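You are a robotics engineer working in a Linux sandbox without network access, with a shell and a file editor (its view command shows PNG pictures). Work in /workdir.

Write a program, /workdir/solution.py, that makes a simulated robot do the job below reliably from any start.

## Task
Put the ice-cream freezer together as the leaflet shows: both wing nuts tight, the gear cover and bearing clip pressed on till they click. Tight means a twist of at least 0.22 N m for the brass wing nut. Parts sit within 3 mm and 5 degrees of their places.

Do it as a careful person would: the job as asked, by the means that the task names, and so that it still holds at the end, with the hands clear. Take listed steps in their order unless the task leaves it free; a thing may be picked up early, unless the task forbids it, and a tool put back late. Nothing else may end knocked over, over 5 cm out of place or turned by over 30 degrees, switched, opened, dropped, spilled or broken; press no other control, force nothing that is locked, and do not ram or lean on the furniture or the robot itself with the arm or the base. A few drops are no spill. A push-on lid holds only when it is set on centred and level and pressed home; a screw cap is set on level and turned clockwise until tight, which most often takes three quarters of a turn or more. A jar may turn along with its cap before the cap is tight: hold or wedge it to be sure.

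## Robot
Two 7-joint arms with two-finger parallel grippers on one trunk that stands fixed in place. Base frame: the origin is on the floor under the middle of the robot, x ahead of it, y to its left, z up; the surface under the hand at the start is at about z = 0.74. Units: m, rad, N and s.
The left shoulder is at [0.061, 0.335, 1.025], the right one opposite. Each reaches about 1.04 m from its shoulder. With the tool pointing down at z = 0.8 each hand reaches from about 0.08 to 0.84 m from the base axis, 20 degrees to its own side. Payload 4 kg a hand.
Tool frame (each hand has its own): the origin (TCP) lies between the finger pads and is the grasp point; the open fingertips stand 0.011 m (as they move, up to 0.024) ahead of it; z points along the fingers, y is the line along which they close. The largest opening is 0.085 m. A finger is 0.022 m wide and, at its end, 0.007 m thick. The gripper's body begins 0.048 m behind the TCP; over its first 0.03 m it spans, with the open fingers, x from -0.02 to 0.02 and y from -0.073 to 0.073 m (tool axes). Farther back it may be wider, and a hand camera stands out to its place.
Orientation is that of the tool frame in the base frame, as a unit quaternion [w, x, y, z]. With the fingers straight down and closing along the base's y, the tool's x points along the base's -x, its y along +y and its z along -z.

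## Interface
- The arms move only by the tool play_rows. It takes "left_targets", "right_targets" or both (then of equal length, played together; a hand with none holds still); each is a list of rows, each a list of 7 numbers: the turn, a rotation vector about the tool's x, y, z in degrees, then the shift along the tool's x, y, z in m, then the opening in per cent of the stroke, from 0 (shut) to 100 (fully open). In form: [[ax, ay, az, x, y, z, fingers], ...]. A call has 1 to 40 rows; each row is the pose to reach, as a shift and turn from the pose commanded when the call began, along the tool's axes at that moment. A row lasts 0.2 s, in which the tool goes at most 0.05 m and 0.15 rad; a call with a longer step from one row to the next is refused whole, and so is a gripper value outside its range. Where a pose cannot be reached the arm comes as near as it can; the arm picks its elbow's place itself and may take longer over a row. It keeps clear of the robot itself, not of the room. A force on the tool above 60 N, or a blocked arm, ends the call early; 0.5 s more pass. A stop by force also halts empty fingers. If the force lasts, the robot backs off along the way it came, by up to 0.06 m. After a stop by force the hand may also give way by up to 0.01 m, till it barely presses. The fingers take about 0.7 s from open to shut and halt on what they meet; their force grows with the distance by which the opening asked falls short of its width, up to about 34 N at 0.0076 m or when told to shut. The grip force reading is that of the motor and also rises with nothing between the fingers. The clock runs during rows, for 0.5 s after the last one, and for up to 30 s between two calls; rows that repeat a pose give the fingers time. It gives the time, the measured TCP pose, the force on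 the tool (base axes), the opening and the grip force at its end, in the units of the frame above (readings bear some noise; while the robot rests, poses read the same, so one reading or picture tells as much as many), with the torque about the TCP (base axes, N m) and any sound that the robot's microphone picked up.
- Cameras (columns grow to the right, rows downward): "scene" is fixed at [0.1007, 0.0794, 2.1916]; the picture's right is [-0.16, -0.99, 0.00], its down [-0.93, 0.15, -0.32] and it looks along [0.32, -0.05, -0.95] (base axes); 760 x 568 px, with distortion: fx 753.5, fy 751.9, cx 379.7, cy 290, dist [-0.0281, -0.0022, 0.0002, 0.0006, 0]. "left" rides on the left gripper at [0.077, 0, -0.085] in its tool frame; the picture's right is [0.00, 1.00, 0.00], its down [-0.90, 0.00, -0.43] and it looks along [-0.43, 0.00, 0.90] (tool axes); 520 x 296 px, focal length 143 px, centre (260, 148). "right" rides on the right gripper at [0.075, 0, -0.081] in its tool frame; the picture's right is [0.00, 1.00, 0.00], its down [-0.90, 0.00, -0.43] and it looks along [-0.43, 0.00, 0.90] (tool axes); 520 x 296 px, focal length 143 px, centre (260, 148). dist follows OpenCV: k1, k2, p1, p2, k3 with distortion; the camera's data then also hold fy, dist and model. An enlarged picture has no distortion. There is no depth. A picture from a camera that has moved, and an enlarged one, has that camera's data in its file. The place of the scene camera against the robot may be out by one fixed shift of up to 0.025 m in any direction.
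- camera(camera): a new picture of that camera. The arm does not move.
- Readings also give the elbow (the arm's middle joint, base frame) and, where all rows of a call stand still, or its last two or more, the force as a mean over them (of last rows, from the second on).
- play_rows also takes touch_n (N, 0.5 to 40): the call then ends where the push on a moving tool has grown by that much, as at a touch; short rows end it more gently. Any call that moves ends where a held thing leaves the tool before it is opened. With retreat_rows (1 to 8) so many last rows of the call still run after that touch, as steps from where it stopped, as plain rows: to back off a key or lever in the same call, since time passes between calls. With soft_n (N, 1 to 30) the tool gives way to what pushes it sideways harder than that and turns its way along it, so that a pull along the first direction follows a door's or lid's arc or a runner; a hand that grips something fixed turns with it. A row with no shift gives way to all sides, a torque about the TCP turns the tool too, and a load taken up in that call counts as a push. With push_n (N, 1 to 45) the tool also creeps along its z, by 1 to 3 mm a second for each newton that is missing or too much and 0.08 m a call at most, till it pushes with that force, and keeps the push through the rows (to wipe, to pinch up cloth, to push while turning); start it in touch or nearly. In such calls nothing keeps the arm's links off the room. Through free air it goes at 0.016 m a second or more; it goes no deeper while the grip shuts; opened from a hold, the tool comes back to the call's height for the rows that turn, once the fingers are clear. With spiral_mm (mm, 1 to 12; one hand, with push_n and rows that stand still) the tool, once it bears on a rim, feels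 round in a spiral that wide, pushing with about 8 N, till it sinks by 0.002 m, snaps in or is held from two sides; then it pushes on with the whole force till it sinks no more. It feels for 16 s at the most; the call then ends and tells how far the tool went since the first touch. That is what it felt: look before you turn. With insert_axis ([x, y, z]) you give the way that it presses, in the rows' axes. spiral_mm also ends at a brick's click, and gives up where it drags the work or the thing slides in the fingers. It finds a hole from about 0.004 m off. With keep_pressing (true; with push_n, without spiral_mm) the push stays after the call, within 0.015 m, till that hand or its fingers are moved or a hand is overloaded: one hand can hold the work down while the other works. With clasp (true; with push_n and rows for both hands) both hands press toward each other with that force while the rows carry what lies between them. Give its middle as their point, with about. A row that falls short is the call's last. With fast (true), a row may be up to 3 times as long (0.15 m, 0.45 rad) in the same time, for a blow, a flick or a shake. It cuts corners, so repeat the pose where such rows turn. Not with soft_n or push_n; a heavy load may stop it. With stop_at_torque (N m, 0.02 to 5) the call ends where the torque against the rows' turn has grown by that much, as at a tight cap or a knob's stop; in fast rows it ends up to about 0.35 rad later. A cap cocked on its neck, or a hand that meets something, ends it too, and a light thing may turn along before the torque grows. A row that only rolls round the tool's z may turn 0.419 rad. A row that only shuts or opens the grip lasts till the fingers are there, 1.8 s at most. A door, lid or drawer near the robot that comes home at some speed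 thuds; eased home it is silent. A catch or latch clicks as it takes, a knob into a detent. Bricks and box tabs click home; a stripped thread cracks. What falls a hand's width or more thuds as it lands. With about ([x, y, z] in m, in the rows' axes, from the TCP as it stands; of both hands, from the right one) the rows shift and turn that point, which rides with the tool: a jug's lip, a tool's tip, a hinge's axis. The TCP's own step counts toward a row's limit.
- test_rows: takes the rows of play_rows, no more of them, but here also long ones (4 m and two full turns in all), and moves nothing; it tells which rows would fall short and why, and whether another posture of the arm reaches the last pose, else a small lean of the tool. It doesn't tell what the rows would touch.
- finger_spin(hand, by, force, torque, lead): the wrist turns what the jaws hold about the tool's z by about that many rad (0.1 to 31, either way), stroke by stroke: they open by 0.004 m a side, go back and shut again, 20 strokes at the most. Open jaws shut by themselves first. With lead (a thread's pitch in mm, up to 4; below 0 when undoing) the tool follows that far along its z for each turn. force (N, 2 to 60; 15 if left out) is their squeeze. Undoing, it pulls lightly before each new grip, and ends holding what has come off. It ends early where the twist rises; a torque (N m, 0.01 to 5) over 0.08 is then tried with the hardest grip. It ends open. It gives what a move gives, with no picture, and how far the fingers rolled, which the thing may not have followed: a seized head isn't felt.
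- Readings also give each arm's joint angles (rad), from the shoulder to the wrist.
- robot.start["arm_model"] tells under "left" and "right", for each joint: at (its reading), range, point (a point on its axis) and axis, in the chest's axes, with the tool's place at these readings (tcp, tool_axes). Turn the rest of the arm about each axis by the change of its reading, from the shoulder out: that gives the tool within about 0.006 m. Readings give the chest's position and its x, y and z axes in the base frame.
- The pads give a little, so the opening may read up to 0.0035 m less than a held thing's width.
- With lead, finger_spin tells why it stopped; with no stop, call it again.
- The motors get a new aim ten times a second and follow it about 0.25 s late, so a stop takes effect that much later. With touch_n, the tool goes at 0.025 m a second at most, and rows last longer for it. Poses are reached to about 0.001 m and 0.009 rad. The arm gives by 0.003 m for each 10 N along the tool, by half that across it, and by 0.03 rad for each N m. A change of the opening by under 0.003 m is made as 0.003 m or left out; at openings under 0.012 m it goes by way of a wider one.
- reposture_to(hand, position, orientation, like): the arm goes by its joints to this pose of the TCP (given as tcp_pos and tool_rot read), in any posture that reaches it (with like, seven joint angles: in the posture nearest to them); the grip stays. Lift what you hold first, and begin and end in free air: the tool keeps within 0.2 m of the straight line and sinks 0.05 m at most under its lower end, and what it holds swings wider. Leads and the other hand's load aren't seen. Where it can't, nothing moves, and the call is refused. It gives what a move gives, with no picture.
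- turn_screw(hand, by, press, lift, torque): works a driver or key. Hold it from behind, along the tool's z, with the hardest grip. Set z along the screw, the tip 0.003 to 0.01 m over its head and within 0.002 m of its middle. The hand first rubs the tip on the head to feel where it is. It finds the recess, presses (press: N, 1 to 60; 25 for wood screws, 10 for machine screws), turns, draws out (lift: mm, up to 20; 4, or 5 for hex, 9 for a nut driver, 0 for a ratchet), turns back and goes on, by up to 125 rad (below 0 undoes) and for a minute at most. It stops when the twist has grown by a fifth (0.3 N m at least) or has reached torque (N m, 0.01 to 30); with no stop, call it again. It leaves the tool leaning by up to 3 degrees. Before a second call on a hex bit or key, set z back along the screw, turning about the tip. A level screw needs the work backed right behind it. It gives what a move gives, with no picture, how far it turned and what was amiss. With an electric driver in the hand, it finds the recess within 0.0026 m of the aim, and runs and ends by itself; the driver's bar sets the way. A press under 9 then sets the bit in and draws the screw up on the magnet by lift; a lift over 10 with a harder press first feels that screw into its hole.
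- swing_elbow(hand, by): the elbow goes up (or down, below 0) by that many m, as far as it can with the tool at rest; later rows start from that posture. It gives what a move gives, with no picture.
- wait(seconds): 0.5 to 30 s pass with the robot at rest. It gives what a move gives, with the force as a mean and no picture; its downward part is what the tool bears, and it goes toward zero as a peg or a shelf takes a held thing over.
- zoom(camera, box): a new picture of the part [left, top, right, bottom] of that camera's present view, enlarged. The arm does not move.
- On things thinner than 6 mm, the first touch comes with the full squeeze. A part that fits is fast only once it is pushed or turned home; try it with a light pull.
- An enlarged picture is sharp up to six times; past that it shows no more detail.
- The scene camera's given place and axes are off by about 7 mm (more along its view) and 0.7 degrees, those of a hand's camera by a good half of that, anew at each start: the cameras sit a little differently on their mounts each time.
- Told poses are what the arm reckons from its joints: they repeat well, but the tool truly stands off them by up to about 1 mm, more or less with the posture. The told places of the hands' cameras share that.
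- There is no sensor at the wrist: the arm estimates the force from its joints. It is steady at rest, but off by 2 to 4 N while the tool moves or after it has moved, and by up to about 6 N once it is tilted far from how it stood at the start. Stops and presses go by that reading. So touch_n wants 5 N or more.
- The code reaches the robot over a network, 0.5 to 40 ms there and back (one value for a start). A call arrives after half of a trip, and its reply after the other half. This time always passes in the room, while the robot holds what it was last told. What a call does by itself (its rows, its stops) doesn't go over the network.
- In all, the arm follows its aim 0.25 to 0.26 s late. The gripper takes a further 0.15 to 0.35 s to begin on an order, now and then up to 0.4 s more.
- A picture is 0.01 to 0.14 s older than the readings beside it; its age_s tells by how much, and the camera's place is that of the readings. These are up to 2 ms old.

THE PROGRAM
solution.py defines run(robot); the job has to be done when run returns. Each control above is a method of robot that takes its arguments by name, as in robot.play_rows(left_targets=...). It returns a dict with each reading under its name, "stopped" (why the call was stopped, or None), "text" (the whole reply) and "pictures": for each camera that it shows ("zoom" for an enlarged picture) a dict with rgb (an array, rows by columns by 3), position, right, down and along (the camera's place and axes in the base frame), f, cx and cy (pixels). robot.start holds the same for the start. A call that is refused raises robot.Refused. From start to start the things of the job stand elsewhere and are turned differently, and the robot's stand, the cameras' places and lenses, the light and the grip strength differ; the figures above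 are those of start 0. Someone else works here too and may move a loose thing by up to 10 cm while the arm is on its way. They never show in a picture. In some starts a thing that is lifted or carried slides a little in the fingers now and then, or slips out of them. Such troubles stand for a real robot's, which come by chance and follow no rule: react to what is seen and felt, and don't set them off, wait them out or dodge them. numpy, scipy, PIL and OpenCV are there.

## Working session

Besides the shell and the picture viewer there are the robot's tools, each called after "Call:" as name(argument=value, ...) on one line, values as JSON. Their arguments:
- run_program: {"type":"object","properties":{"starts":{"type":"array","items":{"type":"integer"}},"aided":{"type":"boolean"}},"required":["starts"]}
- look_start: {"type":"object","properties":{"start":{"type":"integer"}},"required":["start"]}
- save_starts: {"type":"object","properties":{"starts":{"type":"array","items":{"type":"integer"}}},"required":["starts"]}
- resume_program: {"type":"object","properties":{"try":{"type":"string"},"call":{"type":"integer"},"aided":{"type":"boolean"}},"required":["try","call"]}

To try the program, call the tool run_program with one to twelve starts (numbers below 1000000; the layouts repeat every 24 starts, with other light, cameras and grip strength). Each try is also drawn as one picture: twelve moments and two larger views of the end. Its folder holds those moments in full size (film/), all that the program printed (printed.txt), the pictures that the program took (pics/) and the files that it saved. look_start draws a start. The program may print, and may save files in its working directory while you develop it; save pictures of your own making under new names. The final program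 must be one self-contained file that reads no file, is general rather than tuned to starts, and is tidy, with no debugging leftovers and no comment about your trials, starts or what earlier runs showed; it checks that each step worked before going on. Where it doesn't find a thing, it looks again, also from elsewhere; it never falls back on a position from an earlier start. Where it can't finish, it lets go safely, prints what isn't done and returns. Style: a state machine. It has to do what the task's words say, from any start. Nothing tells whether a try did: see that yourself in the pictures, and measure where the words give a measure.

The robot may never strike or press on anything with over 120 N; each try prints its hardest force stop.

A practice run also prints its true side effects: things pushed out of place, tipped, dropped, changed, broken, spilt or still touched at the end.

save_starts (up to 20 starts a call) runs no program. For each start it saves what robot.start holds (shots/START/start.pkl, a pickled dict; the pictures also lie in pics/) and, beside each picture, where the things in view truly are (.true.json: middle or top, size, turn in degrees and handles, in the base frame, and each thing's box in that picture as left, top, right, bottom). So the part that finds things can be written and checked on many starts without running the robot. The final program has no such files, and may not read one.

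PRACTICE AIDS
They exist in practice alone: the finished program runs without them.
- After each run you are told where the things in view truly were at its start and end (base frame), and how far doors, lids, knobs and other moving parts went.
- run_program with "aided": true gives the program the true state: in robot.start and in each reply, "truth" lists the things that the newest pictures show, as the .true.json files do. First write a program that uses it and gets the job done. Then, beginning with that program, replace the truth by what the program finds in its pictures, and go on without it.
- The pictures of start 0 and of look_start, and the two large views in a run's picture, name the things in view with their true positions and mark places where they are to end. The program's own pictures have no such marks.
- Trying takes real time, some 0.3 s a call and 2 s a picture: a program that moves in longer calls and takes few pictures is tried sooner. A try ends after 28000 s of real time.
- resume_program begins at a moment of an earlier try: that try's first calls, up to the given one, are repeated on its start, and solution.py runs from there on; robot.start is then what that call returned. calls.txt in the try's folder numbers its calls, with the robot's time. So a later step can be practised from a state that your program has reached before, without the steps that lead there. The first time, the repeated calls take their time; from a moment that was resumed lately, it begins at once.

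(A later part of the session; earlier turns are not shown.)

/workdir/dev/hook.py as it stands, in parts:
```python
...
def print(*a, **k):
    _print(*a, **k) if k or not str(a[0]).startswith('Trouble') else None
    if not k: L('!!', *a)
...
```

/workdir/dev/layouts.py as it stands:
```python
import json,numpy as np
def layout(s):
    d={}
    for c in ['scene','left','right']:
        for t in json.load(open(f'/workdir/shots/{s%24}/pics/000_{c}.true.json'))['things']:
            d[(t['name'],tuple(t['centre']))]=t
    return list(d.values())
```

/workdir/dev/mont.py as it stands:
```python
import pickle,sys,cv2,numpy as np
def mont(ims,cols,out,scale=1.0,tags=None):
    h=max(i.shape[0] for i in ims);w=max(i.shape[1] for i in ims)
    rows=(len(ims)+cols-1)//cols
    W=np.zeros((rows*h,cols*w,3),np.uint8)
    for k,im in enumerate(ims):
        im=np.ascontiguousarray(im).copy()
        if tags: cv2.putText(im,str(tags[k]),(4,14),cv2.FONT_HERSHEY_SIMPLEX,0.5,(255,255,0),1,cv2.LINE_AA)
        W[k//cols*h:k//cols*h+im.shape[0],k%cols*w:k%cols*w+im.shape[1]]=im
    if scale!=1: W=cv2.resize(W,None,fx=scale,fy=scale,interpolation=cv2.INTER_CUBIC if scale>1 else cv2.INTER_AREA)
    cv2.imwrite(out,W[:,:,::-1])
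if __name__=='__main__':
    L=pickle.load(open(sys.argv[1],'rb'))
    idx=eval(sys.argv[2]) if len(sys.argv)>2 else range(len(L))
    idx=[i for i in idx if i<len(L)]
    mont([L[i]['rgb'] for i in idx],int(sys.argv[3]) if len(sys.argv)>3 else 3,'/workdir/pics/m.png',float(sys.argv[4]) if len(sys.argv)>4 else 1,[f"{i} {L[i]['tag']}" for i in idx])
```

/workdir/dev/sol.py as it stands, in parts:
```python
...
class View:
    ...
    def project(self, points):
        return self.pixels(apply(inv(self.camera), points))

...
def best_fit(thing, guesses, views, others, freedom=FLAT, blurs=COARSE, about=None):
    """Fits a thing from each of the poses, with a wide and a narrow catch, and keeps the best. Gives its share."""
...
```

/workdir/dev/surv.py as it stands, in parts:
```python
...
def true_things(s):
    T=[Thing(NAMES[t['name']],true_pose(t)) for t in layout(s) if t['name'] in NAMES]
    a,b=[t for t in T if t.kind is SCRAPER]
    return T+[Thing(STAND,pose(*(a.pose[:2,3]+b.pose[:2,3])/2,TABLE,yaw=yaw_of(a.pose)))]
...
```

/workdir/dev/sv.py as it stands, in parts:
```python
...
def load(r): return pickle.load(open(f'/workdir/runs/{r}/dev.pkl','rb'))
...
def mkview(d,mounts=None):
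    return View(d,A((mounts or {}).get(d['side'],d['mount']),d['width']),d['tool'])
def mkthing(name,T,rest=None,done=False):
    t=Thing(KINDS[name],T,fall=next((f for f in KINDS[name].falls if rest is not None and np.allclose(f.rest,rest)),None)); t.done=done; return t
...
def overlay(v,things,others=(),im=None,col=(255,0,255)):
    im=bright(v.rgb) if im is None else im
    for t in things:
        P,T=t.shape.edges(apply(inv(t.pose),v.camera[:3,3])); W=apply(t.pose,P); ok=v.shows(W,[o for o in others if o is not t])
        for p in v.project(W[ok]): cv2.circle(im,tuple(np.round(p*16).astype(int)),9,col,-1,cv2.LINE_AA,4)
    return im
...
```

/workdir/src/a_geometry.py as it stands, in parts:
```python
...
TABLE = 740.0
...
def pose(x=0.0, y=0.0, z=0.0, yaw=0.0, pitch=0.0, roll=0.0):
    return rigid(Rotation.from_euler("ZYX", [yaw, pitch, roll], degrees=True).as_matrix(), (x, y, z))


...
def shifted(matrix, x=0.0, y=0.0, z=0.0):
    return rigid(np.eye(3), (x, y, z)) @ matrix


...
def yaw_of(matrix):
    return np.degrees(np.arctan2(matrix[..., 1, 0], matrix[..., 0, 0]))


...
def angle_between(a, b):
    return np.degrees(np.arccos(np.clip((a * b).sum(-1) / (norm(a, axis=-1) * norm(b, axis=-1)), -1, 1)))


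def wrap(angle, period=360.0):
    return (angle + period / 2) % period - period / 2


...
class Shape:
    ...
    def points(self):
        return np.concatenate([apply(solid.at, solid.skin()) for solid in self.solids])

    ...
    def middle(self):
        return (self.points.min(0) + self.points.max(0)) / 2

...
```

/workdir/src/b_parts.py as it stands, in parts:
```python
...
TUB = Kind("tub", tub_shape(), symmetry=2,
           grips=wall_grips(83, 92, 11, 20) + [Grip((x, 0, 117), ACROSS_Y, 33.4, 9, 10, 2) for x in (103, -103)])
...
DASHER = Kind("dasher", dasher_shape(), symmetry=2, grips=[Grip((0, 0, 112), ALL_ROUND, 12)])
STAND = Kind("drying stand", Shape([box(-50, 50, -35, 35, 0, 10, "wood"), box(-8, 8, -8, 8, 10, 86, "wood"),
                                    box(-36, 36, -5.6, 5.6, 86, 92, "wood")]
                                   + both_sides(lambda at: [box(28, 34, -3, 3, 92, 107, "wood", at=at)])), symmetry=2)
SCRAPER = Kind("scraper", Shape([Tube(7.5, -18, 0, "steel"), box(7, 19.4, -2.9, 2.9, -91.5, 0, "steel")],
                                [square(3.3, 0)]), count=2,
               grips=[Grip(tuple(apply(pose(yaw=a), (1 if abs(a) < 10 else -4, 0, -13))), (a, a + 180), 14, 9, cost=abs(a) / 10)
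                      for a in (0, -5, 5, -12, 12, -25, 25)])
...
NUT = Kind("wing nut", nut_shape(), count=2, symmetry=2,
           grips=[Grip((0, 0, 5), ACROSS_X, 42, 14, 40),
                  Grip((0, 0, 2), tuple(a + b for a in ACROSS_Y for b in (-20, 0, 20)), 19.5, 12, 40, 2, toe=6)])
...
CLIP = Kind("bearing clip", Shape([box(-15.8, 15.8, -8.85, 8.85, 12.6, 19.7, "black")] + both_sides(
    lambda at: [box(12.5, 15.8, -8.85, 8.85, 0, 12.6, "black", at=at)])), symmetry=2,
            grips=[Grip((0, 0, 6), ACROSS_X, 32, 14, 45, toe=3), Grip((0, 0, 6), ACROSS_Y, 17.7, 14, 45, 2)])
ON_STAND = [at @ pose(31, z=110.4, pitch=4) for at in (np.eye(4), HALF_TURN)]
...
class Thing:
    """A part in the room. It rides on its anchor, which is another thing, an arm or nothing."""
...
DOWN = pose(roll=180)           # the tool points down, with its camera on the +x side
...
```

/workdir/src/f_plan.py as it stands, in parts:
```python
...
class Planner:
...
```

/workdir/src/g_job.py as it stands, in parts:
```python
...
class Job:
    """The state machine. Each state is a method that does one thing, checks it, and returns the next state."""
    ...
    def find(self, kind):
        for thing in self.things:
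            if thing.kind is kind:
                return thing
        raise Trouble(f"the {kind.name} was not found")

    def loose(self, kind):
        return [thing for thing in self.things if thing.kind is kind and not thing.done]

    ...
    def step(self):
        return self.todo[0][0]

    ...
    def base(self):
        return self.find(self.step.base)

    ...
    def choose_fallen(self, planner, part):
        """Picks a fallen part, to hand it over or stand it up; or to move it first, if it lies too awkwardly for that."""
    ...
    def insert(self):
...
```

```bash
cd /workdir; cat dev/sv.py dev/hook.py dev/dropper.py dev/dropstat.py dev/tipper.py dev/stopafter.py dev/six.py dev/resurvey.py dev/mkresume.py dev/plantest.py dev/ed.py; ls runs | tail -30
```

```text
"""sv.py RUN [view ids] cols scale | RUN f[fit ids] : show views, or fits with model overlay"""
import sys,pickle,numpy as np,cv2
sys.path.insert(0,'/workdir/dev')
from sol import *
from mont import mont
KINDS={k.name:k for k in globals().values() if isinstance(k,Kind)}
def load(r): return pickle.load(open(f'/workdir/runs/{r}/dev.pkl','rb'))
class A:
    def __init__(s,m,w): s.mount=m; s.width=w
def mkview(d,mounts=None):
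    return View(d,A((mounts or {}).get(d['side'],d['mount']),d['width']),d['tool'])
def mkthing(name,T,rest=None,done=False):
    t=Thing(KINDS[name],T,fall=next((f for f in KINDS[name].falls if rest is not None and np.allclose(f.rest,rest)),None)); t.done=done; return t
def bright(im): return (255*(im/255.)**0.7).astype(np.uint8)
def overlay(v,things,others=(),im=None,col=(255,0,255)):
    im=bright(v.rgb) if im is None else im
    for t in things:
        P,T=t.shape.edges(apply(inv(t.pose),v.camera[:3,3])); W=apply(t.pose,P); ok=v.shows(W,[o for o in others if o is not t])
        for p in v.project(W[ok]): cv2.circle(im,tuple(np.round(p*16).astype(int)),9,col,-1,cv2.LINE_AA,4)
    return im
if __name__=='__main__':
    ims=[];tags=[];a=sys.argv[1:]; cols=3; sc=1.0
    while a:
        if a[0][0]=='-': cols,sc=int(a[0][1:].split('x')[0]),float(a[0].split('x')[1]); a=a[1:]; continue
        D=load(a[0]); q=a[1]; a=a[2:]
        if q[0]=='f':
            for i in eval(q[1:]):
                F=D['fits'][i]
                for k in F['views']:
                    ims.append(overlay(mkview(D['views'][k],F['mounts']),[mkthing(F['kind'],F['after'],F['rest'])],[mkthing(*o) for o in F['others']])); tags.append(f'f{i} v{k}')
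        else:
            for k in eval(q): ims.append(bright(D['views'][k]['rgb'])); tags.append(f"v{k} {D['views'][k]['state']}")
    mont(ims,cols,'/workdir/pics/m.png',sc,tags)


# ================= development hooks =================
import pickle, time, traceback, os
AIDED_SURVEY = True
LOG = open('log.txt', 'w', buffering=1); VIEWS = []; FITS = []; G = dict(truth=[], t=0, job=None, state='', n=0)
NAMES = {'wooden freezer tub': TUB, 'cream cylinder': CAN, 'dasher': DASHER, 'white scraper': SCRAPER, 'cylinder lid': LID, 'blue gear frame': FRAME,
         'black spacer': SPACER, 'brass crown gear': GEAR, 'freezer crank': CRANK, 'brass wing nut': NUT, 'blue gear cover': COVER, 'black bearing clip': CLIP}
def L(*a): print(f"[{G['n']:3d} {G['t']:6.1f}]", *a, file=LOG)
def f1(v, n=1): return '(' + ' '.join(f'{x:.{n}f}' for x in np.ravel(v)) + ')'
def P6(T): return f1(np.r_[T[:3, 3], Rotation.from_matrix(T[:3, :3]).as_euler('ZYX', degrees=True)])
def true_pose(t):
    k = NAMES[t['name']]; c = np.array(t['centre']) * 1000; z = t['foot_top_z'][0] * 1000; yaw = t['yaw']
    if k is FRAME: return pose(*c[:2], z, yaw=yaw) @ pose(y=-37)
    if k is SCRAPER: return pose(*c, yaw=yaw, pitch=t['tilt']) @ pose(-6.2, z=46)
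    if k is CRANK: return pose(*c[:2], 740, yaw=yaw - 68.6) @ pose(-29.4, 26.7) @ k.rest
    return pose(*c[:2], z, yaw=yaw)
def near_truth(th):
    c = [t for t in G['truth'] if NAMES.get(t['name']) is th.kind]
    return min(c, key=lambda t: norm(np.array(t['centre']) * 1000 - th.middle)) if c else None
def tstr(th):
    t = near_truth(th)
    return '' if t is None else f"TRUE {f1(true_pose(t)[:3, 3], 0)} yaw {t['yaw']:.0f} tilt {t['tilt']}"
class Spy:
    def __init__(s, r): s.r = r; s.start = r.start; s.Refused = r.Refused; G['truth'] = r.start.get('truth') or []
    def __getattr__(s, name):
        fn = getattr(s.r, name)
        def call(**k):
            G['n'] += 1
            r = fn(**k); G['t'] = r.get('time', G['t'])
            if r.get('truth'): G['truth'] = r['truth']
            if name not in ('camera', 'zoom'):
                h = k.get('hand') or ('left' if 'left_targets' in k else 'right'); rows = k.get(h + '_targets', [])
                o = {a: (np.round(b, 2).tolist() if not isinstance(b, str) else b) for a, b in k.items() if 'targets' not in a and a != 'hand'}
                x = {a: b for a, b in r.items() if not (a.split('_')[0] in ('left', 'right') or a.startswith('chest') or 'joints allow' in a or a in ('text', 'time', 'truth', 'pictures', 'stopped', 'stops so far'))}
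                q = r[h + '_tool_rot']; T = rigid(Rotation.from_quat(q[1:] + q[:1]).as_matrix(), 1000 * np.array(r[h + '_tcp_pos']))
                err = ''
                if rows and G.get('from') is not None:
                    w = G['from'] @ twist(np.r_[np.array(rows[-1][3:6]) * 1000, rows[-1][:3]]); err = 'e' + f1(np.r_[T[:3, 3] - w[:3, 3], turn_of(T @ inv(w))])
                L(' ', h[0], name if name != 'play_rows' else f'{len(rows)}r', o or '', P6(T @ DOWN), err, 'F' + f1(r[h + '_ft_force'], 0), f"Tz{r[h + '_ft_torque'][2]:.2f} w{1000 * r[h + '_grip_width']:.1f} J{np.degrees(r[h + '_joint angles'][5]):.0f},{np.degrees(r[h + '_joint angles'][6]):.0f},{1000 * r[h + '_elbow'][2]:.0f}", r['stopped'] or '', x or '')
            return r
        return call
_read = Arm.read
def read(s, r): _read(s, r); G.setdefault('last', {})[s.side] = s.pose
Arm.read = read
_pr = Spy.__getattr__
def ga(s, name):
    c = _pr(s, name)
    def call(**k):
        G['from'] = G['last']['left' if 'left_targets' in k else 'right'] if name == 'play_rows' else None
        return c(**k)
    return call
Spy.__getattr__ = ga
_view_of = Arm.view_of
def view_of(s, p):
    v = _view_of(s, p); v.id = len(VIEWS)
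    VIEWS.append(dict(rgb=v.rgb, f=p['f'], cx=p['cx'], cy=p['cy'], side=s.side, tool=v.tool, width=v.width, mount=s.mount, truth=G['truth'], state=G['state'], call=G['n'], told_mount=s.told_mount))
    return v
Arm.view_of = view_of
def snap(things): return [(t.kind.name, t.pose, t.rest, t.done) for t in things]
_fit = fit
def note(th, a, views, others, freedom, blurs, r):
    d = inv(a) @ th.pose
    FITS.append(dict(kind=th.kind.name, before=a, after=th.pose, rest=th.rest, views=[v.id for v in views], others=snap([o for o in others if o is not th]), freedom=freedom, blurs=blurs, share=r, state=G['state'], mounts={x.side: x.mount for x in G['job'].arms}))
    L(f'  FIT#{len(FITS) - 1}', th.kind.name, [v.id for v in views], f'share {r:.2f}', 'd' + f1(np.r_[d[:3, 3], turn_of(d)]), P6(th.pose), tstr(th))
def fit(th, views, others, freedom=FLAT, blurs=FINE, about=None):
    a = th.pose; r = _fit(th, views, others, freedom, blurs, about)
    if not G.get('quiet'): note(th, a, views, others, freedom, blurs, r)
    return r
_best = best_fit
def best_fit(th, guesses, views, others, freedom=FLAT, blurs=COARSE, about=None):
    q = G.get('quiet'); G['quiet'] = True; a = th.pose if len(guesses) == 0 else guesses[0]; r = _best(th, guesses, views, others, freedom, blurs, about); G['quiet'] = q
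    if not q: note(th, a, views, others, freedom, blurs, r)
    return r
_loc = Search.locate
def locate(s, th, riders=()):
    G['quiet'] = True; r = _loc(s, th, riders); G['quiet'] = False; keep = th.pose; L('  LOCATE', r); s.refit(th, riders); th.pose = keep
    return r
Search.locate = locate
_fm = fit_mount
def fit_mount(arm, fv, blurs, thing=None, views=()):
    r = _fm(arm, fv, blurs, thing, views)
    if thing: L('  MOUNT', arm.side, f'{r:.2f}', P6(inv(rigid(arm.told_mount, CAMERA)) @ arm.mount), P6(thing.pose), tstr(thing))
    return r
_sink = Job.sink
def sink(s, seat, entries):
    r = _sink(s, seat, entries); L('  SUNK', s.part.kind.name, r, f'{s.height(seat):.1f}', 'off', f1((s.arm.pose - seat)[:2, 3])); return r
Job.sink = sink
_fs = Job.follow_slide
def follow_slide(s):
    a = s.part.pose; t0 = time.process_time(); _fs(s); d = inv(a) @ s.part.pose; t = near_truth(s.part)
    tr = '' if t is None else f"true {f1(true_pose(t)[:3, 3] - a[:3, 3], 0)} tilt {t['tilt']}"
    L('  SLIDE' if norm(d - np.eye(4)) > 1e-6 else '  held', s.part.kind.name, f1(np.r_[(s.part.pose - a)[:3, 3], turn_of(d)]), tr, f'cpu {time.process_time() - t0:.1f}')
Job.follow_slide = follow_slide
_sn = Job.see_nut
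def see_nut(s, turn=0.0):
    r = _sn(s, turn); L('  NUT', f'turn {turn:.0f} lag {r:.0f} screwed {s.part.screwed:.0f}'); return r
Job.see_nut = see_nut
SNAPS = []
_print = print
def print(*a, **k):
    _print(*a, **k) if k or not str(a[0]).startswith('Trouble') else None
    if not k: L('!!', *a)
def dev_run(robot):
    job = G['job'] = Job(Spy(robot))
    for name in STATES:
        def wrapped(fn=getattr(job, name), name=name):
            G['state'] = name
            t0 = time.process_time()
            if name == 'choose': SNAPS.append(dict(call=G['n'], mounts={x.side: x.mount for x in job.arms}, todo=[(STEPS.index(a), [i for i, p in enumerate(a.places) if p is b][0]) for a, b in job.todo], things=[(*x, job.things.index(t.anchor) if t.anchor in job.things else None) for x, t in zip(snap(job.things), job.things)]))
            L('==', name, job.todo[0][0].kind.name if job.todo else '')
            r = fn()
            if name == 'choose' and r == job.approach:
                L('  PLAN', job.plan.arm.side, 'reloc' * (job.place is None), job.part.kind.name, f'cost {job.plan.cost:.1f}', P6(job.part.pose @ job.plan.hold @ DOWN), '->', P6(job.plan.place @ job.plan.hold @ DOWN), f'cpu {time.process_time() - t0:.1f}')
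            return r
        setattr(job, name, wrapped)
    try: job.run()
    except Exception: L(traceback.format_exc()); print(traceback.format_exc()[-700:])
    finally:
        pickle.dump(dict(views=VIEWS, fits=FITS, snaps=SNAPS, told={x.side: x.told_mount.tolist() for x in job.arms}, things=snap(job.things), mounts={x.side: x.mount for x in job.arms}), open('dev.pkl', 'wb'))
        print('left', len(job.todo), 't', G['t'])
run = dev_run
STATES = 'wake survey calibrate choose approach grasp lift hand_over slide_tub aim insert set_down put_back release press run_down tighten check tick_off finish recover give_up'.split()


def let_fall(s, rng):
    """Carries the held part toward the tub as aim does, and opens the fingers on the way."""
    arm, part = s.arm, s.part
    goal = rigid(arm.pose[:3, :3], apply(s.find(TUB).pose, (0, 0, 0)))
    goal[2, 3] = s.safe_height(arm, goal) + 15
    corner = shifted(arm.pose, z=goal[2, 3] - 15 - arm.pose[2, 3])
    path = arm.line(arm.pose, corner, ROW_SHIFT) + arm.line(corner, goal, ROW_SHIFT)
    k = min(int(rng.integers(2, 15)), len(path) - 3)
    rows = []
    for i, T in enumerate(path[:k + 4]):
        d = inv(arm.aim) @ T
        rows.append([*map(float, turn_of(d)), *map(float, d[:3, 3] / 1000), 0.0 if i < k else min(100.0, 100 * (arm.grip.width + 14) / STROKE)])
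    arm.load = None; arm.opening = min(STROKE, arm.grip.width + 14); arm.grip = None
    part.anchor, part.local = None, s.origin[0]
    arm.read(s.robot.play_rows(**{arm.side + '_targets': rows}))
    arm.read(s.robot.wait(seconds=2.0))
    return k, path[min(k + 1, len(path) - 1)][:3, 3] - path[0][:3, 3]


def drop_test(s):
    rng = np.random.default_rng(int(abs(s.find(TUB).pose[0, 3]) * 1000))
    pool = [t for t in s.things if t.kind in (SPACER, NUT, CLIP, GEAR, COVER, LID, CRANK, DASHER, CAN, FRAME)]
    order = {CLIP: 0, NUT: 1, SPACER: 2, GEAR: 3, COVER: 4, CRANK: 5, LID: 6, FRAME: 7, DASHER: 8, CAN: 9}
    pool.sort(key=lambda t: order[t.kind])
    for rnd in range(3):
        for part in list(pool):
            if G['t'] > 900: return
            try:
                s.plan = Planner(s.arms, s.things, 2).move(part, [part.pose], 20)
                if s.plan is None: pool.remove(part); continue
                s.part, s.place = part, None
                s.approach(); s.grasp(); s.arm.move(shifted(s.arm.pose, z=25), step=10)
                k, at = let_fall(s, rng); arm = s.arm
                s.travel(arm, arm.over(part.middle, pose(pitch=-20 if part.middle[0] > 600 else 0) @ DOWN, 1100), STROKE); arm.look()
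                others = [t for t in s.things if t.kind is part.kind and t is not part]
                c = [t for t in G['truth'] if NAMES.get(t['name']) is part.kind and all(norm(np.array(t['centre']) * 1000 - o.middle) > 8 for o in others)]
                if not c: L('DROP', part.kind.name, k, f1(at, 0), 'LOST'); pool.remove(part); s.things.remove(part); continue
                t = min(c, key=lambda t: norm(np.array(t['centre']) * 1000 - part.middle)); p = np.array(t['centre']) * 1000
                L('DROP', part.kind.name, k, f1(at, 0), 'went', f1(p - part.middle, 0), 'tilt', t['tilt'], 'z', t['foot_top_z'], 'yaw', t['yaw'], 'view', len(VIEWS))
                upright = abs(t['foot_top_z'][0] - .74) < .004 and (t['tilt'] < 8 or part.kind is SPACER and t['tilt'] > 172 or part.kind is CRANK)
                part.pose = true_pose(t)
                if part.kind is SPACER: part.pose = pose(*p[:2], TABLE)
                if not upright or part.kind is CRANK:
                    if p[2] > 700:
                        s.travel(arm, arm.over(p, pose(pitch=-20 if p[0] > 600 else 0) @ DOWN, 1010), STROKE); arm.look(p, 3 * part.shape.size)
                    if not upright: pool.remove(part)
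            except Trouble as e:
                L('DROPFAIL', part.kind.name, e)
                if part in pool: pool.remove(part)
                if s.arm.load is not None: s.arm.load.ride_on(None)
                if s.arm.grip: s.arm.release()
                s.ease(s.arm)
_cal = Job.calibrate
def calibrate(s):
    _cal(s); drop_test(s)
Job.calibrate = calibrate
def tip(s, part, spot, pick_lean, drop_lean, clear):
    grips, holds, costs = ways_to_hold(part); room = Room(s.things, [part] + [part.anchor] * bool(part.anchor), 4); best = None
    for arm in s.arms:
        for g, h, c in zip(grips, holds, costs):
            T = part.pose @ h; lean = Rotation.from_matrix((T @ DOWN)[:3, :3]).as_euler('ZYX', degrees=True)[1]
            k = abs(lean - pick_lean) + g.cost * 3 + arm.strain(T) + arm.strain(raised(T, 30)) + abs(wrap(yaw_of(T) - arm.bearing(T))) / 60
            if k < (best[0] if best else np.inf) and room.cost(T, g) < np.inf: best = (k, Plan(arm, g, h))
    s.part, s.plan, s.place = part, best[1], None; arm = s.plan.arm
    s.approach(); s.grasp(); arm.move(shifted(arm.pose, z=30), step=10)
    T = pose(*spot, 0, yaw=arm.bearing(pose(*spot, 800) @ DOWN), pitch=drop_lean) @ DOWN
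    low = min(apply(T @ part.local, part.shape.points)[:, 2].min() - clear, apply(T, hand_shape(40, None, True).points)[:, 2].min() - 8)
    T = shifted(T, z=TABLE - low); s.travel(arm, T); arm.release(); arm.set_fingers(70)
    arm.move(shifted(arm.pose, z=120)); s.things.remove(part)
    s.travel(arm, arm.over(np.array([*spot, TABLE]), DOWN, 960), STROKE); arm.look(np.array([*spot, TABLE]), 240)
    L('TIPPED', part.kind.name, [t for t in G['truth'] if NAMES.get(t['name']) is part.kind])
_w2 = Job.wake
def wake2(s):
    _w2(s)
    near = lambda kind, xy: min(s.loose(kind), key=lambda t: norm(t.middle[:2] - xy))
    for kind, xy, spot, a, b, c in TIPS:
        try: tip(s, near(kind, xy), spot, a, b, c)
        except Trouble as e: L('TIPFAIL', e); s.arm.load and s.arm.release(); s.ease(s.arm)
    for arm in s.arms: s.park(arm)
Job.wake = wake2
TIPS = [(NUT, (507, -76), (507, -100), 30, -60, 3), (SPACER, (507, 155), (500, 200), 30, -60, 2), (CLIP, (882, -32), (500, -430), -30, 35, 15),
        (DASHER, (852, 310), (720, 270), 0, -45, 2), (SCRAPER, (702, 449), (500, 320), 0, 25, 2)]
_tick=Job.tick_off
def tick_off(s):
    r=_tick(s); G['ticks']=G.get('ticks',0)+1
    return None if G['ticks']>=globals().get('STOP_AFTER',1) else r
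Job.tick_off=tick_off
STOP_AFTER=3

_w3 = Job.wake
def wake3(s):
    _w3(s); return s.survey
Job.wake = wake3
"""mkresume.py RUN CALL -> dev/resume.py : restores the job's state as it was at that call (must be at a `choose`)"""
import sys,pickle,numpy as np
r,c=sys.argv[1],int(sys.argv[2]); D=pickle.load(open(f'/workdir/runs/{r}/dev.pkl','rb'))
told={v['side']:v['told_mount'].tolist() for v in D['views']}; told={**{k:v['told_mount'].tolist() for v in pickle.load(open(f'/workdir/runs/{sys.argv[3]}/dev.pkl','rb'))['views'] for k in [v['side']]},**told} if len(sys.argv)>3 else told
if 'snaps' in D:
    S=[s for s in D['snaps'] if s['call']<=c][-1]; things=S['things']; mounts=S['mounts']; assert S['call']==c,[s['call'] for s in D['snaps']]
    told=D['told']; print('todo',len(S['todo']))
else:
    F=[f for f in D['fits'] if D['views'][f['views'][-1]]['call']<=c][-1]; mounts=F['mounts']
    things=[(*t,None) for t in F['others']+[(F['kind'],F['after'],F['rest'],True)]]
open('/workdir/dev/resume.py','w').write(f'''
R_TOLD={told}; R_MOUNTS={ {k:v.tolist() for k,v in mounts.items()} }
R_THINGS={[(t[0],t[1].tolist(),t[2].tolist(),bool(t[3]),t[4]) for t in things]}
KINDS={{k.name:k for k in list(globals().values()) if isinstance(k,Kind)}}
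_init=Arm.__init__
def init(s,robot,side):
    robot.start.setdefault('pictures',{{}})[side]=dict(right=(1,0,0),down=(0,1,0),along=(0,0,1))
    if side+'_tool_rot' not in robot.start: robot.start.update({{k:v for k,v in robot.wait(seconds=0.5).items() if k!='pictures'}})
    _init(s,robot,side); s.told_mount=np.array(R_TOLD[side]); s.mount=np.array(R_MOUNTS[side]); s.opening=min(s.width,85)
Arm.__init__=init
def wake(s):
    for n,T,rest,done,a in R_THINGS:
        t=Thing(KINDS[n],np.array(T),fall=next((f for f in KINDS[n].falls if np.allclose(f.rest,rest)),None)); t.done=done; s.things.append(t)
    for t,(n,T,rest,done,a) in zip(s.things,R_THINGS):
        if a is not None: t.ride_on(s.things[a])
        elif done and t.kind is not TUB: t.ride_on(s.find(next(x.base for x in STEPS if x.kind is t.kind)))
    s.todo=[(STEPS[a],STEPS[a].places[b]) for a,b in {S['todo']}]; s.calibrated=True; s.ground=[p[:2] for t in s.things for p in t.points if p[2]<TABLE+2]; s.finger_views=dict.fromkeys(s.arms)
    return s.choose
Job.wake=wake
''')
import sys,os,pickle,time; os.chdir('/tmp'); sys.path.insert(0,'/workdir/dev')
from surv import *
class R: Refused=Exception
for s in eval(sys.argv[1]):
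    R.start=pickle.load(open(f'/workdir/shots/{s}/start.pkl','rb')); job=Job(R); job.things=true_things(s); stand=job.find(STAND)
    for t,at in zip(job.loose(SCRAPER),ON_STAND): t.anchor=stand; t.local=at
    tub=job.find(TUB); tub.done=True; tub.pose=pose(*tub.pose[:3,3],yaw=wrap(yaw_of(tub.pose)+45,180)-45)
    job.ground=[p[:2] for t in job.things for p in t.points if p[2]<TABLE+2]
    o=f'{s}:'; t0=time.time()
    while job.todo:
        try: job.choose()
        except Trouble as e:
            o+=f' **{job.part.kind.name}**'
            if job.part.kind is TUB: break
            p=job.loose(job.step.kind)[0]; p.pose=job.base.pose@job.todo[0][1][0]; p.done=True; job.todo.pop(0); continue
        p=job.part; lean=Rotation.from_matrix((job.plan.hold@DOWN)[:3,:3]).as_euler('ZYX',degrees=True)[1]
        o+=f" {'>'*(job.place is None)}{p.kind.name.split()[-1][:3]}{job.plan.arm.side[0].upper()}{lean:.0f}"
        if p.kind is not TUB and job.place is None: o+=str(job.plan.place[:2,3])
        if p.kind is TUB: o+=str(np.round([*(job.plan.place-p.pose)[:2,3],wrap(yaw_of(job.plan.place)-yaw_of(p.pose))]))
        p.anchor=None; p.pose=job.plan.place
        if p.kind is CAN and job.place is not None: p.pose=pose(*p.pose[:3,3],yaw=yaw_of(tub.pose))
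        if job.place is not None:
            if p.kind is NUT: p.pose=p.pose@pose(z=-7.7)
            p.pose=p.pose@job.step.rests[0]; p.done=True; job.todo.pop(0)
    print(o.replace('-0','0'),f'{time.time()-t0:.0f}s',flush=True)
def sub(f,a,b):
    f='/workdir/'+f; s=open(f).read(); assert s.count(a)==1,(f,s.count(a),a); open(f,'w').write(s.replace(a,b))
def between(f,a,b,new):
    f='/workdir/'+f; s=open(f).read(); i=s.index(a); j=s.index(b,i+1) if b else len(s); open(f,'w').write(s[:i]+new+s[j:])
J='src/g_job.py'; P='src/b_parts.py'; V='src/c_vision.py'; A='src/d_arm.py'; S='src/e_search.py'; L='src/f_plan.py'; G='src/a_geometry.py'
017_start87
017_start89
018_start72
018_start74
018_start83
018_start84
018_start85
018_start89
019_start89
020_start89
021_start89
022_start89
023_start106
023_start107
023_start108
023_start112
023_start114
023_start115
023_start116
023_start117
023_start118
023_start119
023_start97
023_start99
024_start106
024_start115
024_start117
024_start119
024_start97
024_start99
```

```bash
cd /workdir; cat > dev/lietest.py <<'E'
import sys,time; sys.path.insert(0,'/workdir/dev')
from sv import *
NAMES={'wing nut':'brass wing nut','bearing clip':'black bearing clip','dasher':'dasher','spacer':'black spacer'}
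def all_lies(kind,middle,views,others=()):
    out=[]
    for fall in kind.lies:
        guess=Thing(kind,(fall or kind).rest,fall=fall); centred=shifted(guess.pose,*-guess.middle[:2])
        guesses=[pose(*middle[:2],TABLE,yaw=a)@centred for a in range(0,360,20)]
        out.append((best_fit(guess,guesses,views,others),guess))
    return out
if __name__=='__main__':
    cases=[('024_start106',35,NUT),('024_start117',36,NUT),('024_start115',31,NUT),('024_start99',31,NUT),('024_start117',31,NUT),('024_start99',26,CLIP),('024_start117',26,CLIP),('024_start119',40,CLIP),('024_start97',40,CLIP),('024_start119',81,DASHER)]
    ims=[];tags=[]
    for r,k,kind in cases:
        D=load(r); d=D['views'][k]; v=mkview(d,D['mounts'])
        c=[t for t in d['truth'] if t['name']==NAMES[kind.name]]
        t=min(c,key=lambda t:norm(v.project(np.array([t['centre']])*1000)[0]-v.centre))
        t0=time.process_time(); res=all_lies(kind,np.array(t['centre'])*1000,[v])
        print(r,k,kind.name,'tilt',t['tilt'],np.round([s for s,_ in res],2),f'{time.process_time()-t0:.1f}s')
        b=max(res,key=lambda x:x[0]); ims.append(overlay(v,[b[1]])); tags.append(f'{r[4:]} v{k} {res.index(b)}')
    mont(ims,4,'/workdir/pics/m.png',0.5,tags)
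E
python3 dev/lietest.py; grep -h "DROP " runs/024_*/log.txt | grep -v "tilt [0-7] " | head -40
```

```text
024_start106 35 wing nut tilt 121 [0.47 0.48 0.72 0.48] 2.2s
024_start117 36 wing nut tilt 121 [0.39 0.49 0.72 0.48] 2.2s
024_start115 31 wing nut tilt 90 [0.47 0.72 0.52 0.51] 2.1s
024_start99 31 wing nut tilt 90 [0.45 0.8  0.57 0.51] 2.1s
024_start117 31 wing nut tilt 180 [0.64 0.38 0.41 0.77] 2.3s
024_start99 26 bearing clip tilt 90 [0.62 0.68 0.65 0.55] 2.0s
024_start117 26 bearing clip tilt 180 [0.64 0.59 0.48 0.7 ] 1.9s
024_start119 40 bearing clip tilt 180 [0.58 0.49 0.42 0.62] 1.9s
024_start97 40 bearing clip tilt 180 [0.72 0.57 0.42 0.76] 2.0s
024_start119 81 dasher tilt 96 [0.37 0.51 0.7 ] 5.1s
[ 90  197.5] DROP wing nut 5 (0 0 161) went (98 39 -4) tilt 121 z [0.734, 0.761] yaw 167.0 view 35
[119  242.1] DROP spacer 8 (59 -32 166) went (32 53 2) tilt 90 z [0.74, 0.77] yaw -171.0 view 44
[162  317.3] DROP crank 9 (45 76 165) went (37 42 3) tilt 100 z [0.733, 0.774] yaw 143.0 view 57
[218  401.0] DROP cream cylinder 10 (-142 -15 175) went (54 104 -16) tilt 90 z [0.731, 0.841] yaw 122.0 view 74
[248  450.8] DROP spacer 14 (62 -239 168) went (242 -476 2) tilt 90 z [0.734, 0.776] yaw 175.0 view 83
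[347  615.7] DROP crown gear 11 (13 171 175) went (20 182 22) tilt 28 z [0.752, 0.794] yaw -137.0 view 112
[405  711.9] DROP dasher 11 (53 -167 175) went (27 -142 33) tilt 25 z [0.756, 0.948] yaw -65.0 view 129
[ 62  147.0] DROP bearing clip 12 (2 203 172) went (-10 315 34) tilt 75 z [0.763, 0.804] yaw -11.0 view 26
[ 77  172.7] DROP wing nut 13 (-75 192 166) went (-74 220 -2) tilt 90 z [0.74, 0.758] yaw 37.0 view 31
[160  310.5] DROP crank 11 (73 142 167) went (-5 175 -0) tilt 95 z [0.733, 0.77] yaw 176.0 view 56
[218  393.6] DROP cream cylinder 2 (0 0 94) went (-65 -36 12) tilt 51 z [0.725, 0.903] yaw -85.0 view 74
[247  437.8] DROP spacer 9 (104 -47 175) went (69 -27 24) tilt 77 z [0.755, 0.799] yaw 25.0 view 83
[305  531.5] DROP gear frame 14 (-55 260 176) went (17 171 42) tilt 76 z [0.674, 0.93] yaw -66.0 view 100
[321  556.5] DROP spacer 5 (0 0 161) went (20 42 2) tilt 90 z [0.74, 0.77] yaw -179.0 view 105
[336  580.0] DROP crown gear 10 (-134 -9 174) went (-119 -5 15) tilt 135 z [0.74, 0.792] yaw 123.0 view 110
[ 62  149.4] DROP bearing clip 11 (-21 129 165) went (14 110 0) tilt 180 z [0.74, 0.76] yaw 123.0 view 26
[ 77  174.3] DROP wing nut 11 (18 123 164) went (38 115 0) tilt 180 z [0.74, 0.762] yaw 150.0 view 31
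[ 92  194.9] DROP wing nut 5 (0 0 161) went (3 -114 -4) tilt 121 z [0.734, 0.761] yaw 125.0 view 36
[108  217.9] DROP spacer 3 (0 0 127) went (7 -89 2) tilt 90 z [0.734, 0.776] yaw 151.0 view 41
[124  245.0] DROP spacer 10 (134 63 175) went (160 87 14) tilt 90 z [0.746, 0.788] yaw -59.0 view 46
[168  325.8] DROP crank 12 (83 176 169) went (111 244 -740) tilt 95 z [-0.007, 0.03] yaw 119.0 view 59
[195  367.3] DROP gear frame 12 (-25 213 174) went (94 128 0) tilt 180 z [0.74, 0.78] yaw -95.0 view 67
[211  390.3] DROP dasher 2 (0 0 93) went (78 -12 1) tilt 52 z [0.738, 0.902] yaw 172.0 view 72
[226  409.3] DROP cream cylinder 9 (-22 -102 168) went (61 -32 -16) tilt 90 z [0.721, 0.851] yaw 116.0 view 77
[ 92  212.0] DROP bearing clip 13 (23 215 169) went (161 238 0) tilt 180 z [0.74, 0.76] yaw 61.0 view 40
[127  275.5] DROP spacer 8 (-15 -38 161) went (143 -88 2) tilt 90 z [0.74, 0.77] yaw 103.0 view 50
[142  296.4] DROP spacer 4 (0 0 151) went (24 -68 0) tilt 180 z [0.74, 0.766] yaw 176.0 view 55
[169  335.2] DROP gear cover 11 (-99 156 171) went (-126 187 14) tilt 147 z [0.728, 0.808] yaw 170.0 view 63
[185  367.2] DROP crank 14 (138 231 173) went (113 231 72) tilt 119 z [0.732, 0.914] yaw -172.0 view 68
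[228  434.7] DROP dasher 2 (0 0 93) went (129 25 -54) tilt 96 z [0.698, 0.832] yaw -63.0 view 81
[243  453.2] DROP cream cylinder 5 (0 0 161) went (2 161 -16) tilt 90 z [0.739, 0.832] yaw -4.0 view 86
[273  501.2] DROP spacer 9 (6 -79 165) went (10 -72 0) tilt 180 z [0.74, 0.766] yaw -179.0 view 95
[327  581.1] DROP spacer 8 (4 -60 164) went (12 22 2) tilt 90 z [0.74, 0.77] yaw 173.0 view 111
[ 92  214.6] DROP bearing clip 13 (-194 141 173) went (-287 53 0) tilt 180 z [0.74, 0.76] yaw 73.0 view 40
[190  379.9] DROP crank 12 (107 178 170) went (41 195 -0) tilt 95 z [0.733, 0.77] yaw -177.0 view 70
[222  430.8] DROP dasher 6 (2 -9 161) went (-244 -169 -794) tilt 96 z [-0.042, 0.091] yaw -75.0 view 79
[235  447.9] DROP cream cylinder 2 (0 0 94) went (72 -104 -16) tilt 90 z [0.723, 0.849] yaw 26.0 view 83
[307  561.2] DROP gear cover 10 (-140 40 175) went (-125 36 22) tilt 17 z [0.748, 0.805] yaw -42.0 view 105
[ 62  150.4] DROP bearing clip 7 (-28 16 163) went (45 -112 -1) tilt 90 z [0.74, 0.758] yaw 104.0 view 26
[ 77  175.3] DROP wing nut 12 (-4 153 165) went (-12 169 -2) tilt 90 z [0.739, 0.76] yaw 8.0 view 31
```

View /workdir/pics/m.png

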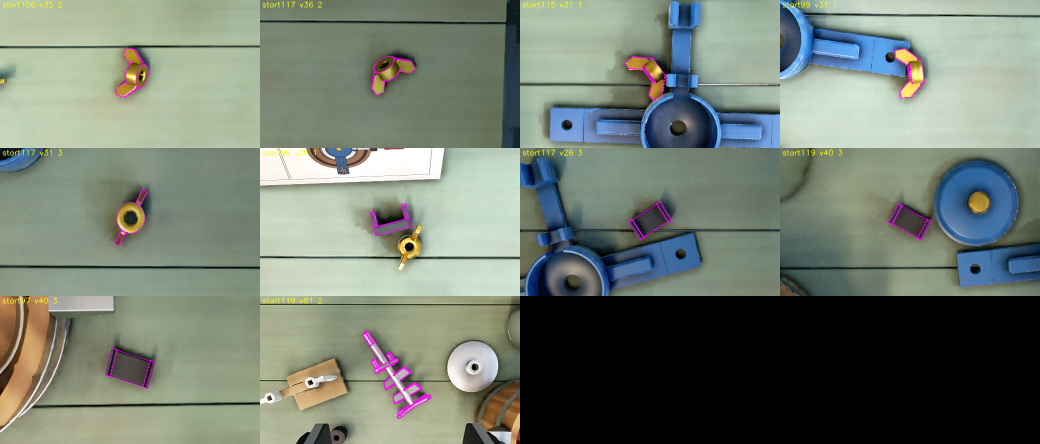

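```bash
cd /workdir; cat > dev/lietest2.py <<'E'
import sys,glob,os; sys.path.insert(0,'/workdir/dev')
from lietest import *
for r in sorted(glob.glob('/workdir/runs/023_*')):
    r=os.path.basename(r); D=load(r); last=None; o=r[4:]
    for F in D['fits']:
        if F['state']=='approach' and F['kind'] in sys.argv[1:]:
            k=F['views'][0]
            if last is not None and k==last+1: last=k; continue
            last=k; v=mkview(D['views'][k],F['mounts']); t=mkthing(F['kind'],F['after'],F['rest'])
            res=all_lies(t.kind,t.middle,[v],[mkthing(*x) for x in F['others']])
            o+=f" | {F['kind'][-4:]} v{k} {F['share']:.2f} "+str(np.round([s for s,_ in res],2))
    print(o,flush=True)
E
python3 dev/lietest2.py "bearing clip" spacer & python3 dev/lietest2.py "wing nut" dasher > /tmp/o2; wait; cat /tmp/o2
```

```text
start106 | acer v67 0.84 [0.84 0.46] | acer v76 0.83 [0.83 0.44] | clip v180 0.81 [0.81 0.44 0.35 0.38]
start107 | acer v67 0.82 [0.82 0.45] | acer v76 0.77 [0.78 0.4 ] | clip v169 0.81 [0.81 0.48 0.43 0.56]
start108 | acer v70 0.17 [0.18 0.21] | acer v85 0.82 [0.82 0.42] | acer v94 0.80 [0.8 0.4] | clip v182 0.79 [0.79 0.43 0.42 0.45]
start112 | acer v70 0.84 [0.84 0.43] | acer v79 0.83 [0.84 0.46] | clip v167 0.79 [0.79 0.44 0.41 0.38]
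start114 | acer v67 0.80 [0.8  0.47] | acer v76 0.81 [0.81 0.45] | clip v85 0.86 [0.86 0.39 0.34 0.56] | clip v173 0.79 [0.79 0.41 0.32 0.32]
start115 | acer v97 0.79 [0.79 0.43] | acer v106 0.73 [0.74 0.37] | clip v193 0.77 [0.77 0.41 0.3  0.32]
start116 | acer v88 0.80 [0.8  0.43] | acer v97 0.74 [0.76 0.42] | clip v106 0.86 [0.86 0.5  0.54 0.66] | clip v189 0.69 [0.69 0.38 0.3  0.34]
start117 | acer v102 0.80 [0.8  0.43] | acer v111 0.78 [0.78 0.38] | clip v198 0.75 [0.75 0.4  0.41 0.46]
start118 | acer v90 0.82 [0.83 0.48] | acer v99 0.82 [0.83 0.5 ] | clip v188 0.78 [0.78 0.45 0.39 0.36] | clip v205 0.58 [0.55 0.57 0.46 0.78] | clip v229 0.61 [0. 0. 0. 0.] | clip v253 0.68 [0.   0.05 0.   0.65] | clip v276 0.61 [0. 0. 0. 0.] | clip v299 0.69 [0.   0.13 0.16 0.53] | clip v322 0.54 [0. 0. 0. 0.] | clip v345 0.65 [0. 0. 0. 0.]
start119 | acer v81 0.82 [0.82 0.43] | acer v90 0.78 [0.79 0.43] | clip v178 0.82 [0.82 0.47 0.6  0.62]
start97 | acer v104 0.86 [0.86 0.43] | acer v113 0.86 [0.86 0.45] | clip v201 0.84 [0.84 0.49 0.49 0.6 ]
start99 | acer v67 0.83 [0.83 0.46] | acer v76 0.81 [0.81 0.49] | clip v163 0.87 [0.87 0.49 0.59 0.55]
start106 | sher v31 0.76 [0.76 0.28 0.25] |  nut v95 0.84 [0.84 0.51 0.48 0.49] |  nut v116 0.83 [0.83 0.44 0.44 0.46]
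start107 | sher v31 0.65 [0.65 0.25 0.23] |  nut v100 0.81 [0.81 0.48 0.53 0.44] |  nut v121 0.78 [0.78 0.41 0.46 0.32]
start108 | sher v34 0.64 [0.64 0.18 0.2 ] |  nut v113 0.81 [0.81 0.47 0.52 0.38] |  nut v134 0.83 [0.83 0.5  0.51 0.68]
start112 | sher v34 0.70 [0.7  0.24 0.25] |  nut v98 0.79 [0.79 0.42 0.49 0.39] |  nut v119 0.84 [0.84 0.51 0.48 0.43]
start114 | sher v31 0.73 [0.73 0.29 0.29] |  nut v105 0.82 [0.82 0.43 0.51 0.46] |  nut v126 0.83 [0.83 0.47 0.47 0.56]
start115 | sher v31 0.74 [0.74 0.27 0.27] |  nut v125 0.81 [0.81 0.43 0.49 0.39] |  nut v146 0.82 [0.82 0.43 0.45 0.44]
start116 | sher v49 0.63 [0.63 0.23 0.22] |  nut v121 0.84 [0.84 0.48 0.51 0.47] |  nut v142 0.85 [0.85 0.47 0.49 0.46]
start117 | sher v60 0.74 [0.74 0.31 0.3 ] |  nut v130 0.79 [0.79 0.46 0.51 0.46] |  nut v151 0.83 [0.83 0.44 0.45 0.44]
start118 | sher v34 0.73 [0.73 0.26 0.27] |  nut v118 0.80 [0.8  0.48 0.52 0.39] |  nut v139 0.82 [0.82 0.48 0.46 0.59]
start119 | sher v45 0.77 [0.77 0.25 0.26] |  nut v109 0.81 [0.81 0.44 0.51 0.46] |  nut v130 0.85 [0.85 0.48 0.51 0.39]
start97 | sher v45 0.62 [0.62 0.24 0.26] |  nut v132 0.82 [0.82 0.45 0.53 0.34] |  nut v153 0.83 [0.83 0.49 0.48 0.4 ]
start99 | sher v31 0.72 [0.72 0.26 0.25] |  nut v95 0.84 [0.84 0.49 0.54 0.45] |  nut v116 0.87 [0.87 0.57 0.52 0.71]
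```

```bash
cd /workdir; cat > dev/righttest.py <<'E'
import sys,os,pickle,time; os.chdir('/tmp'); sys.path.insert(0,'/workdir/dev')
from surv import *
class R: Refused=Exception
rng=np.random.default_rng(1)
eul=lambda T: np.round(Rotation.from_matrix((T@DOWN)[:3,:3]).as_euler('ZYX',degrees=True)).astype(int)
for kind in eval(sys.argv[1]):
  for fi,fall in enumerate(kind.falls):
    o=f'{kind.name} {fi}:'
    for s in (0,3,7,11,14,18):
        R.start=pickle.load(open(f'/workdir/shots/{s}/start.pkl','rb')); job=Job(R); job.things=true_things(s); stand=job.find(STAND)
        for t,at in zip(job.loose(SCRAPER),ON_STAND): t.anchor=stand; t.local=at
        tub=job.find(TUB); tub.done=True; tub.pose=pose(*tub.pose[:3,3],yaw=wrap(yaw_of(tub.pose)+45,180)-45)
        job.ground=[p[:2] for t in job.things for p in t.points if p[2]<TABLE+2]
        while job.step.kind is not kind:
            p=job.loose(job.step.kind)[0]; p.anchor=None; p.pose=job.base.pose@job.todo[0][1][0]@job.step.rests[0]; p.done=True; job.todo.pop(0)
        part=job.loose(kind)[0]; home=part.pose
        cloud=np.concatenate([t.points for t in job.things if t is not part])
        for _ in range(500):
            part.pose=pose(*(home[:2,3]+rng.normal(size=2)*70),TABLE,yaw=rng.uniform(0,360))@fall.rest
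            if norm(cloud[::5,None,:2]-part.points[None,::10,:2],axis=2).min()>12 and part.pose[0,3]>450: break
        part.fall=fall; t0=time.time(); o+='\n    '+str(np.round(part.pose[:2,3]))
        for _ in range(3):
            planner=Planner(job.arms,job.things,4); job.choose_fallen(planner,part)
            if job.plan is None: o+=' NONE'; break
            P=job.plan; tilt=angle_between(P.place[:3,2],np.array([0,0,1.]))
            o+=f' {P.arm.side[0]} {eul(part.pose@P.hold)}->{eul(P.place@P.hold)} tilt {tilt:.0f} at {np.round(P.place[:2,3])}'
            if abs(tilt-angle_between(part.pose[:3,2],np.array([0,0,1.])))>5: break
            part.pose=P.place
        o+=f' {time.time()-t0:.0f}s'
    print(o,flush=True)
E
python3 dev/righttest.py "[CLIP,SPACER]" > /tmp/o1 & python3 dev/righttest.py "[NUT,DASHER]" > /tmp/o2; wait; cat /tmp/o1 /tmp/o2
```

```text
bearing clip 0:
    [ 555. -309.] r [-128  -25    0]->[105  45   0] tilt 20 at [457.  12.] 0s
    [783.  44.] NONE 0s
    [ 555. -251.] l [ 14 -30   0]->[-105   40    0] tilt 20 at [487. -12.] 0s
    [ 592. -332.] r [-71 -25   0]->[-30  45   0] tilt 20 at [500. -66.] 0s
    [877.  23.] NONE 0s
    [469. 148.] r [ -7 -25   0]->[-15 -25   0] tilt 90 at [449. -27.] r [165 -25   0]->[-15  45   0] tilt 20 at [472. -33.] 1s
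bearing clip 1:
    [ 493. -340.] r [-11  25   0]->[ 75 -45   0] tilt 20 at [455. -20.] 0s
    [813. 159.] NONE 0s
    [ 484. -105.] r [150 -25   0]->[105  45   0] tilt 20 at [485.  20.] 0s
    [ 702. -350.] r [-15 -45   0]->[90 25  0] tilt 20 at [460.  20.] 0s
    [828.  47.] l [-53 -30   0]->[ 15 -30   0] tilt 90 at [445.  56.] l [-165  -25    0]->[-75  45   0] tilt 20 at [465.  40.] 0s
    [492.  79.] r [ 91 -35   0]->[-15  35   0] tilt 20 at [480. -35.] 0s
bearing clip 2:
    [ 503. -316.] r [ 66 -25   0]->[105  45   0] tilt 110 at [455.  18.] 0s
    [832. -57.] NONE 0s
    [ 489. -194.] r [-52 -25   0]->[105  45   0] tilt 110 at [485.  18.] 0s
    [ 704. -311.] r [-10 -45   0]->[-15  25   0] tilt 110 at [478. -35.] 0s
    [804.  31.] NONE 0s
    [466.  72.] l [-70 -35   0]->[-90  35   0] tilt 110 at [460. -49.] 0s
spacer 0:
    [503. -63.] l [ 32 -25   0]->[-120   45    0] tilt 20 at [480. -77.] 0s
    [503. 196.] l [-104  -25    0]->[-120   45    0] tilt 20 at [480. -77.] 0s
    [487. 396.] l [-66 -25   0]->[-165   45    0] tilt 20 at [531. -35.] 0s
    [468. 549.] l [-37 -30   0]->[-105   40    0] tilt 20 at [485. -49.] 0s
    [470. 298.] l [-28  25   0]->[ 15 -45   0] tilt 160 at [450.  57.] 0s
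    [571. 432.] l [-68 -25   0]->[-150   45    0] tilt 160 at [451.  -5.] 0s
wing nut 0:
    [ 723. -443.] r [52  0  0]->[30  0  0] tilt 90 at [476. -68.] l [-150    0    0]->[-45   0   0] tilt 90 at [501. -71.] r [-45 -25   0]->[-45  45   0] tilt 20 at [500. -70.] 2s
    [755. -72.] r [-28 -10   0]->[ 60 -10   0] tilt 90 at [498. -46.] l [ 60 -25   0]->[-120   45    0] tilt 20 at [483. -73.] 1s
    [ 534. -140.] l [ 18 -25   0]->[-135   45    0] tilt 20 at [ 570. -100.] 0s
    [526.  32.] r [ 14 -40   0]->[105  30   0] tilt 20 at [486. -16.] 0s
    [ 699. -387.] r [-35 -40   0]->[105  30   0] tilt 20 at [456.  74.] 0s
    [ 568. -124.] r [ 90 -25   0]->[-75  45   0] tilt 20 at [464. -14.] 0s
wing nut 1:
    [ 676. -396.] r [-7  0  0]->[30  0  0] tilt 121 at [478. -67.] l [-150    0    0]->[-45   0   0] tilt 121 at [500. -70.] l [-45 -45   0]->[-120   40    0] tilt 36 at [483. -73.] 1s
    [ 655. -257.] r [ 15 -45   0]->[-15  40   0] tilt 36 at [504. -64.] 0s
    [ 513. -168.] r [-11  40   0]->[  0 -45   0] tilt 36 at [565. -90.] 0s
    [491. 184.] l [ 44 -40   0]->[105  45   0] tilt 36 at [486. -16.] 0s
    [ 606. -231.] r [-30   0   0]->[45  0  0] tilt 121 at [450.  50.] l [-135  -40    0]->[-75  45   0] tilt 36 at [464.  46.] 0s
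    [ 683. -161.] NONE 0s
wing nut 2:
    [ 721. -480.] r [-53   0   0]->[30  0  0] tilt 180 at [490. -60.] l [-150    0    0]->[-45   0   0] tilt 180 at [490. -60.] l [-45   0   0]->[-45   0   0] tilt 180 at [490. -60.] 8s
    [ 784. -133.] l [-58 -35   0]->[  0 -35   0] tilt 180 at [490. -60.] r [0 0 0]->[30  0  0] tilt 180 at [490. -60.] r [30  0  0]->[30  0  0] tilt 180 at [490. -60.] 7s
    [ 549. -179.] r [91  0  0]->[30  0  0] tilt 180 at [580. -90.] r [30  0  0]->[30  0  0] tilt 180 at [580. -90.] r [30  0  0]->[30  0  0] tilt 180 at [580. -90.] 7s
    [455.  68.] r [66  0  0]->[60  0  0] tilt 180 at [490. -30.] l [-120    0    0]->[-75   0   0] tilt 180 at [490. -30.] l [-75   0   0]->[-75   0   0] tilt 180 at [490. -30.] 10s
    [ 666. -438.] r [-71   0   0]->[45  0  0] tilt 180 at [460.  60.] r [45  0  0]->[45  0  0] tilt 180 at [460.  60.] r [45  0  0]->[45  0  0] tilt 180 at [460.  60.] 7s
    [588. -60.] r [128 -20   0]->[ 90 -20   0] tilt 180 at [460.   0.] r [90  0  0]->[60  0  0] tilt 180 at [460.   0.] l [-120    0    0]->[-75   0   0] tilt 180 at [460.   0.] 9s
dasher 0:
    [729. 190.] NONE 0s
    [620. 423.] NONE 0s
    [584. 317.] NONE 0s
    [613. 354.] l [32  0  0]->[0 0 0] tilt 96 at [613. 330.] r [  0 -35   0]->[180  45   0] tilt 16 at [436. 330.] 0s
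    [471. -54.] NONE 0s
    [518. 147.] NONE 0s
dasher 1:
    [454. 165.] NONE 0s
    [617. 343.] NONE 0s
    [583. 404.] NONE 0s
    [560. 262.] l [-74 -35   0]->[30 45  0] tilt 16 at [538. 358.] 0s
    [463.   9.] NONE 0s
    [480. 309.] NONE 0s
```

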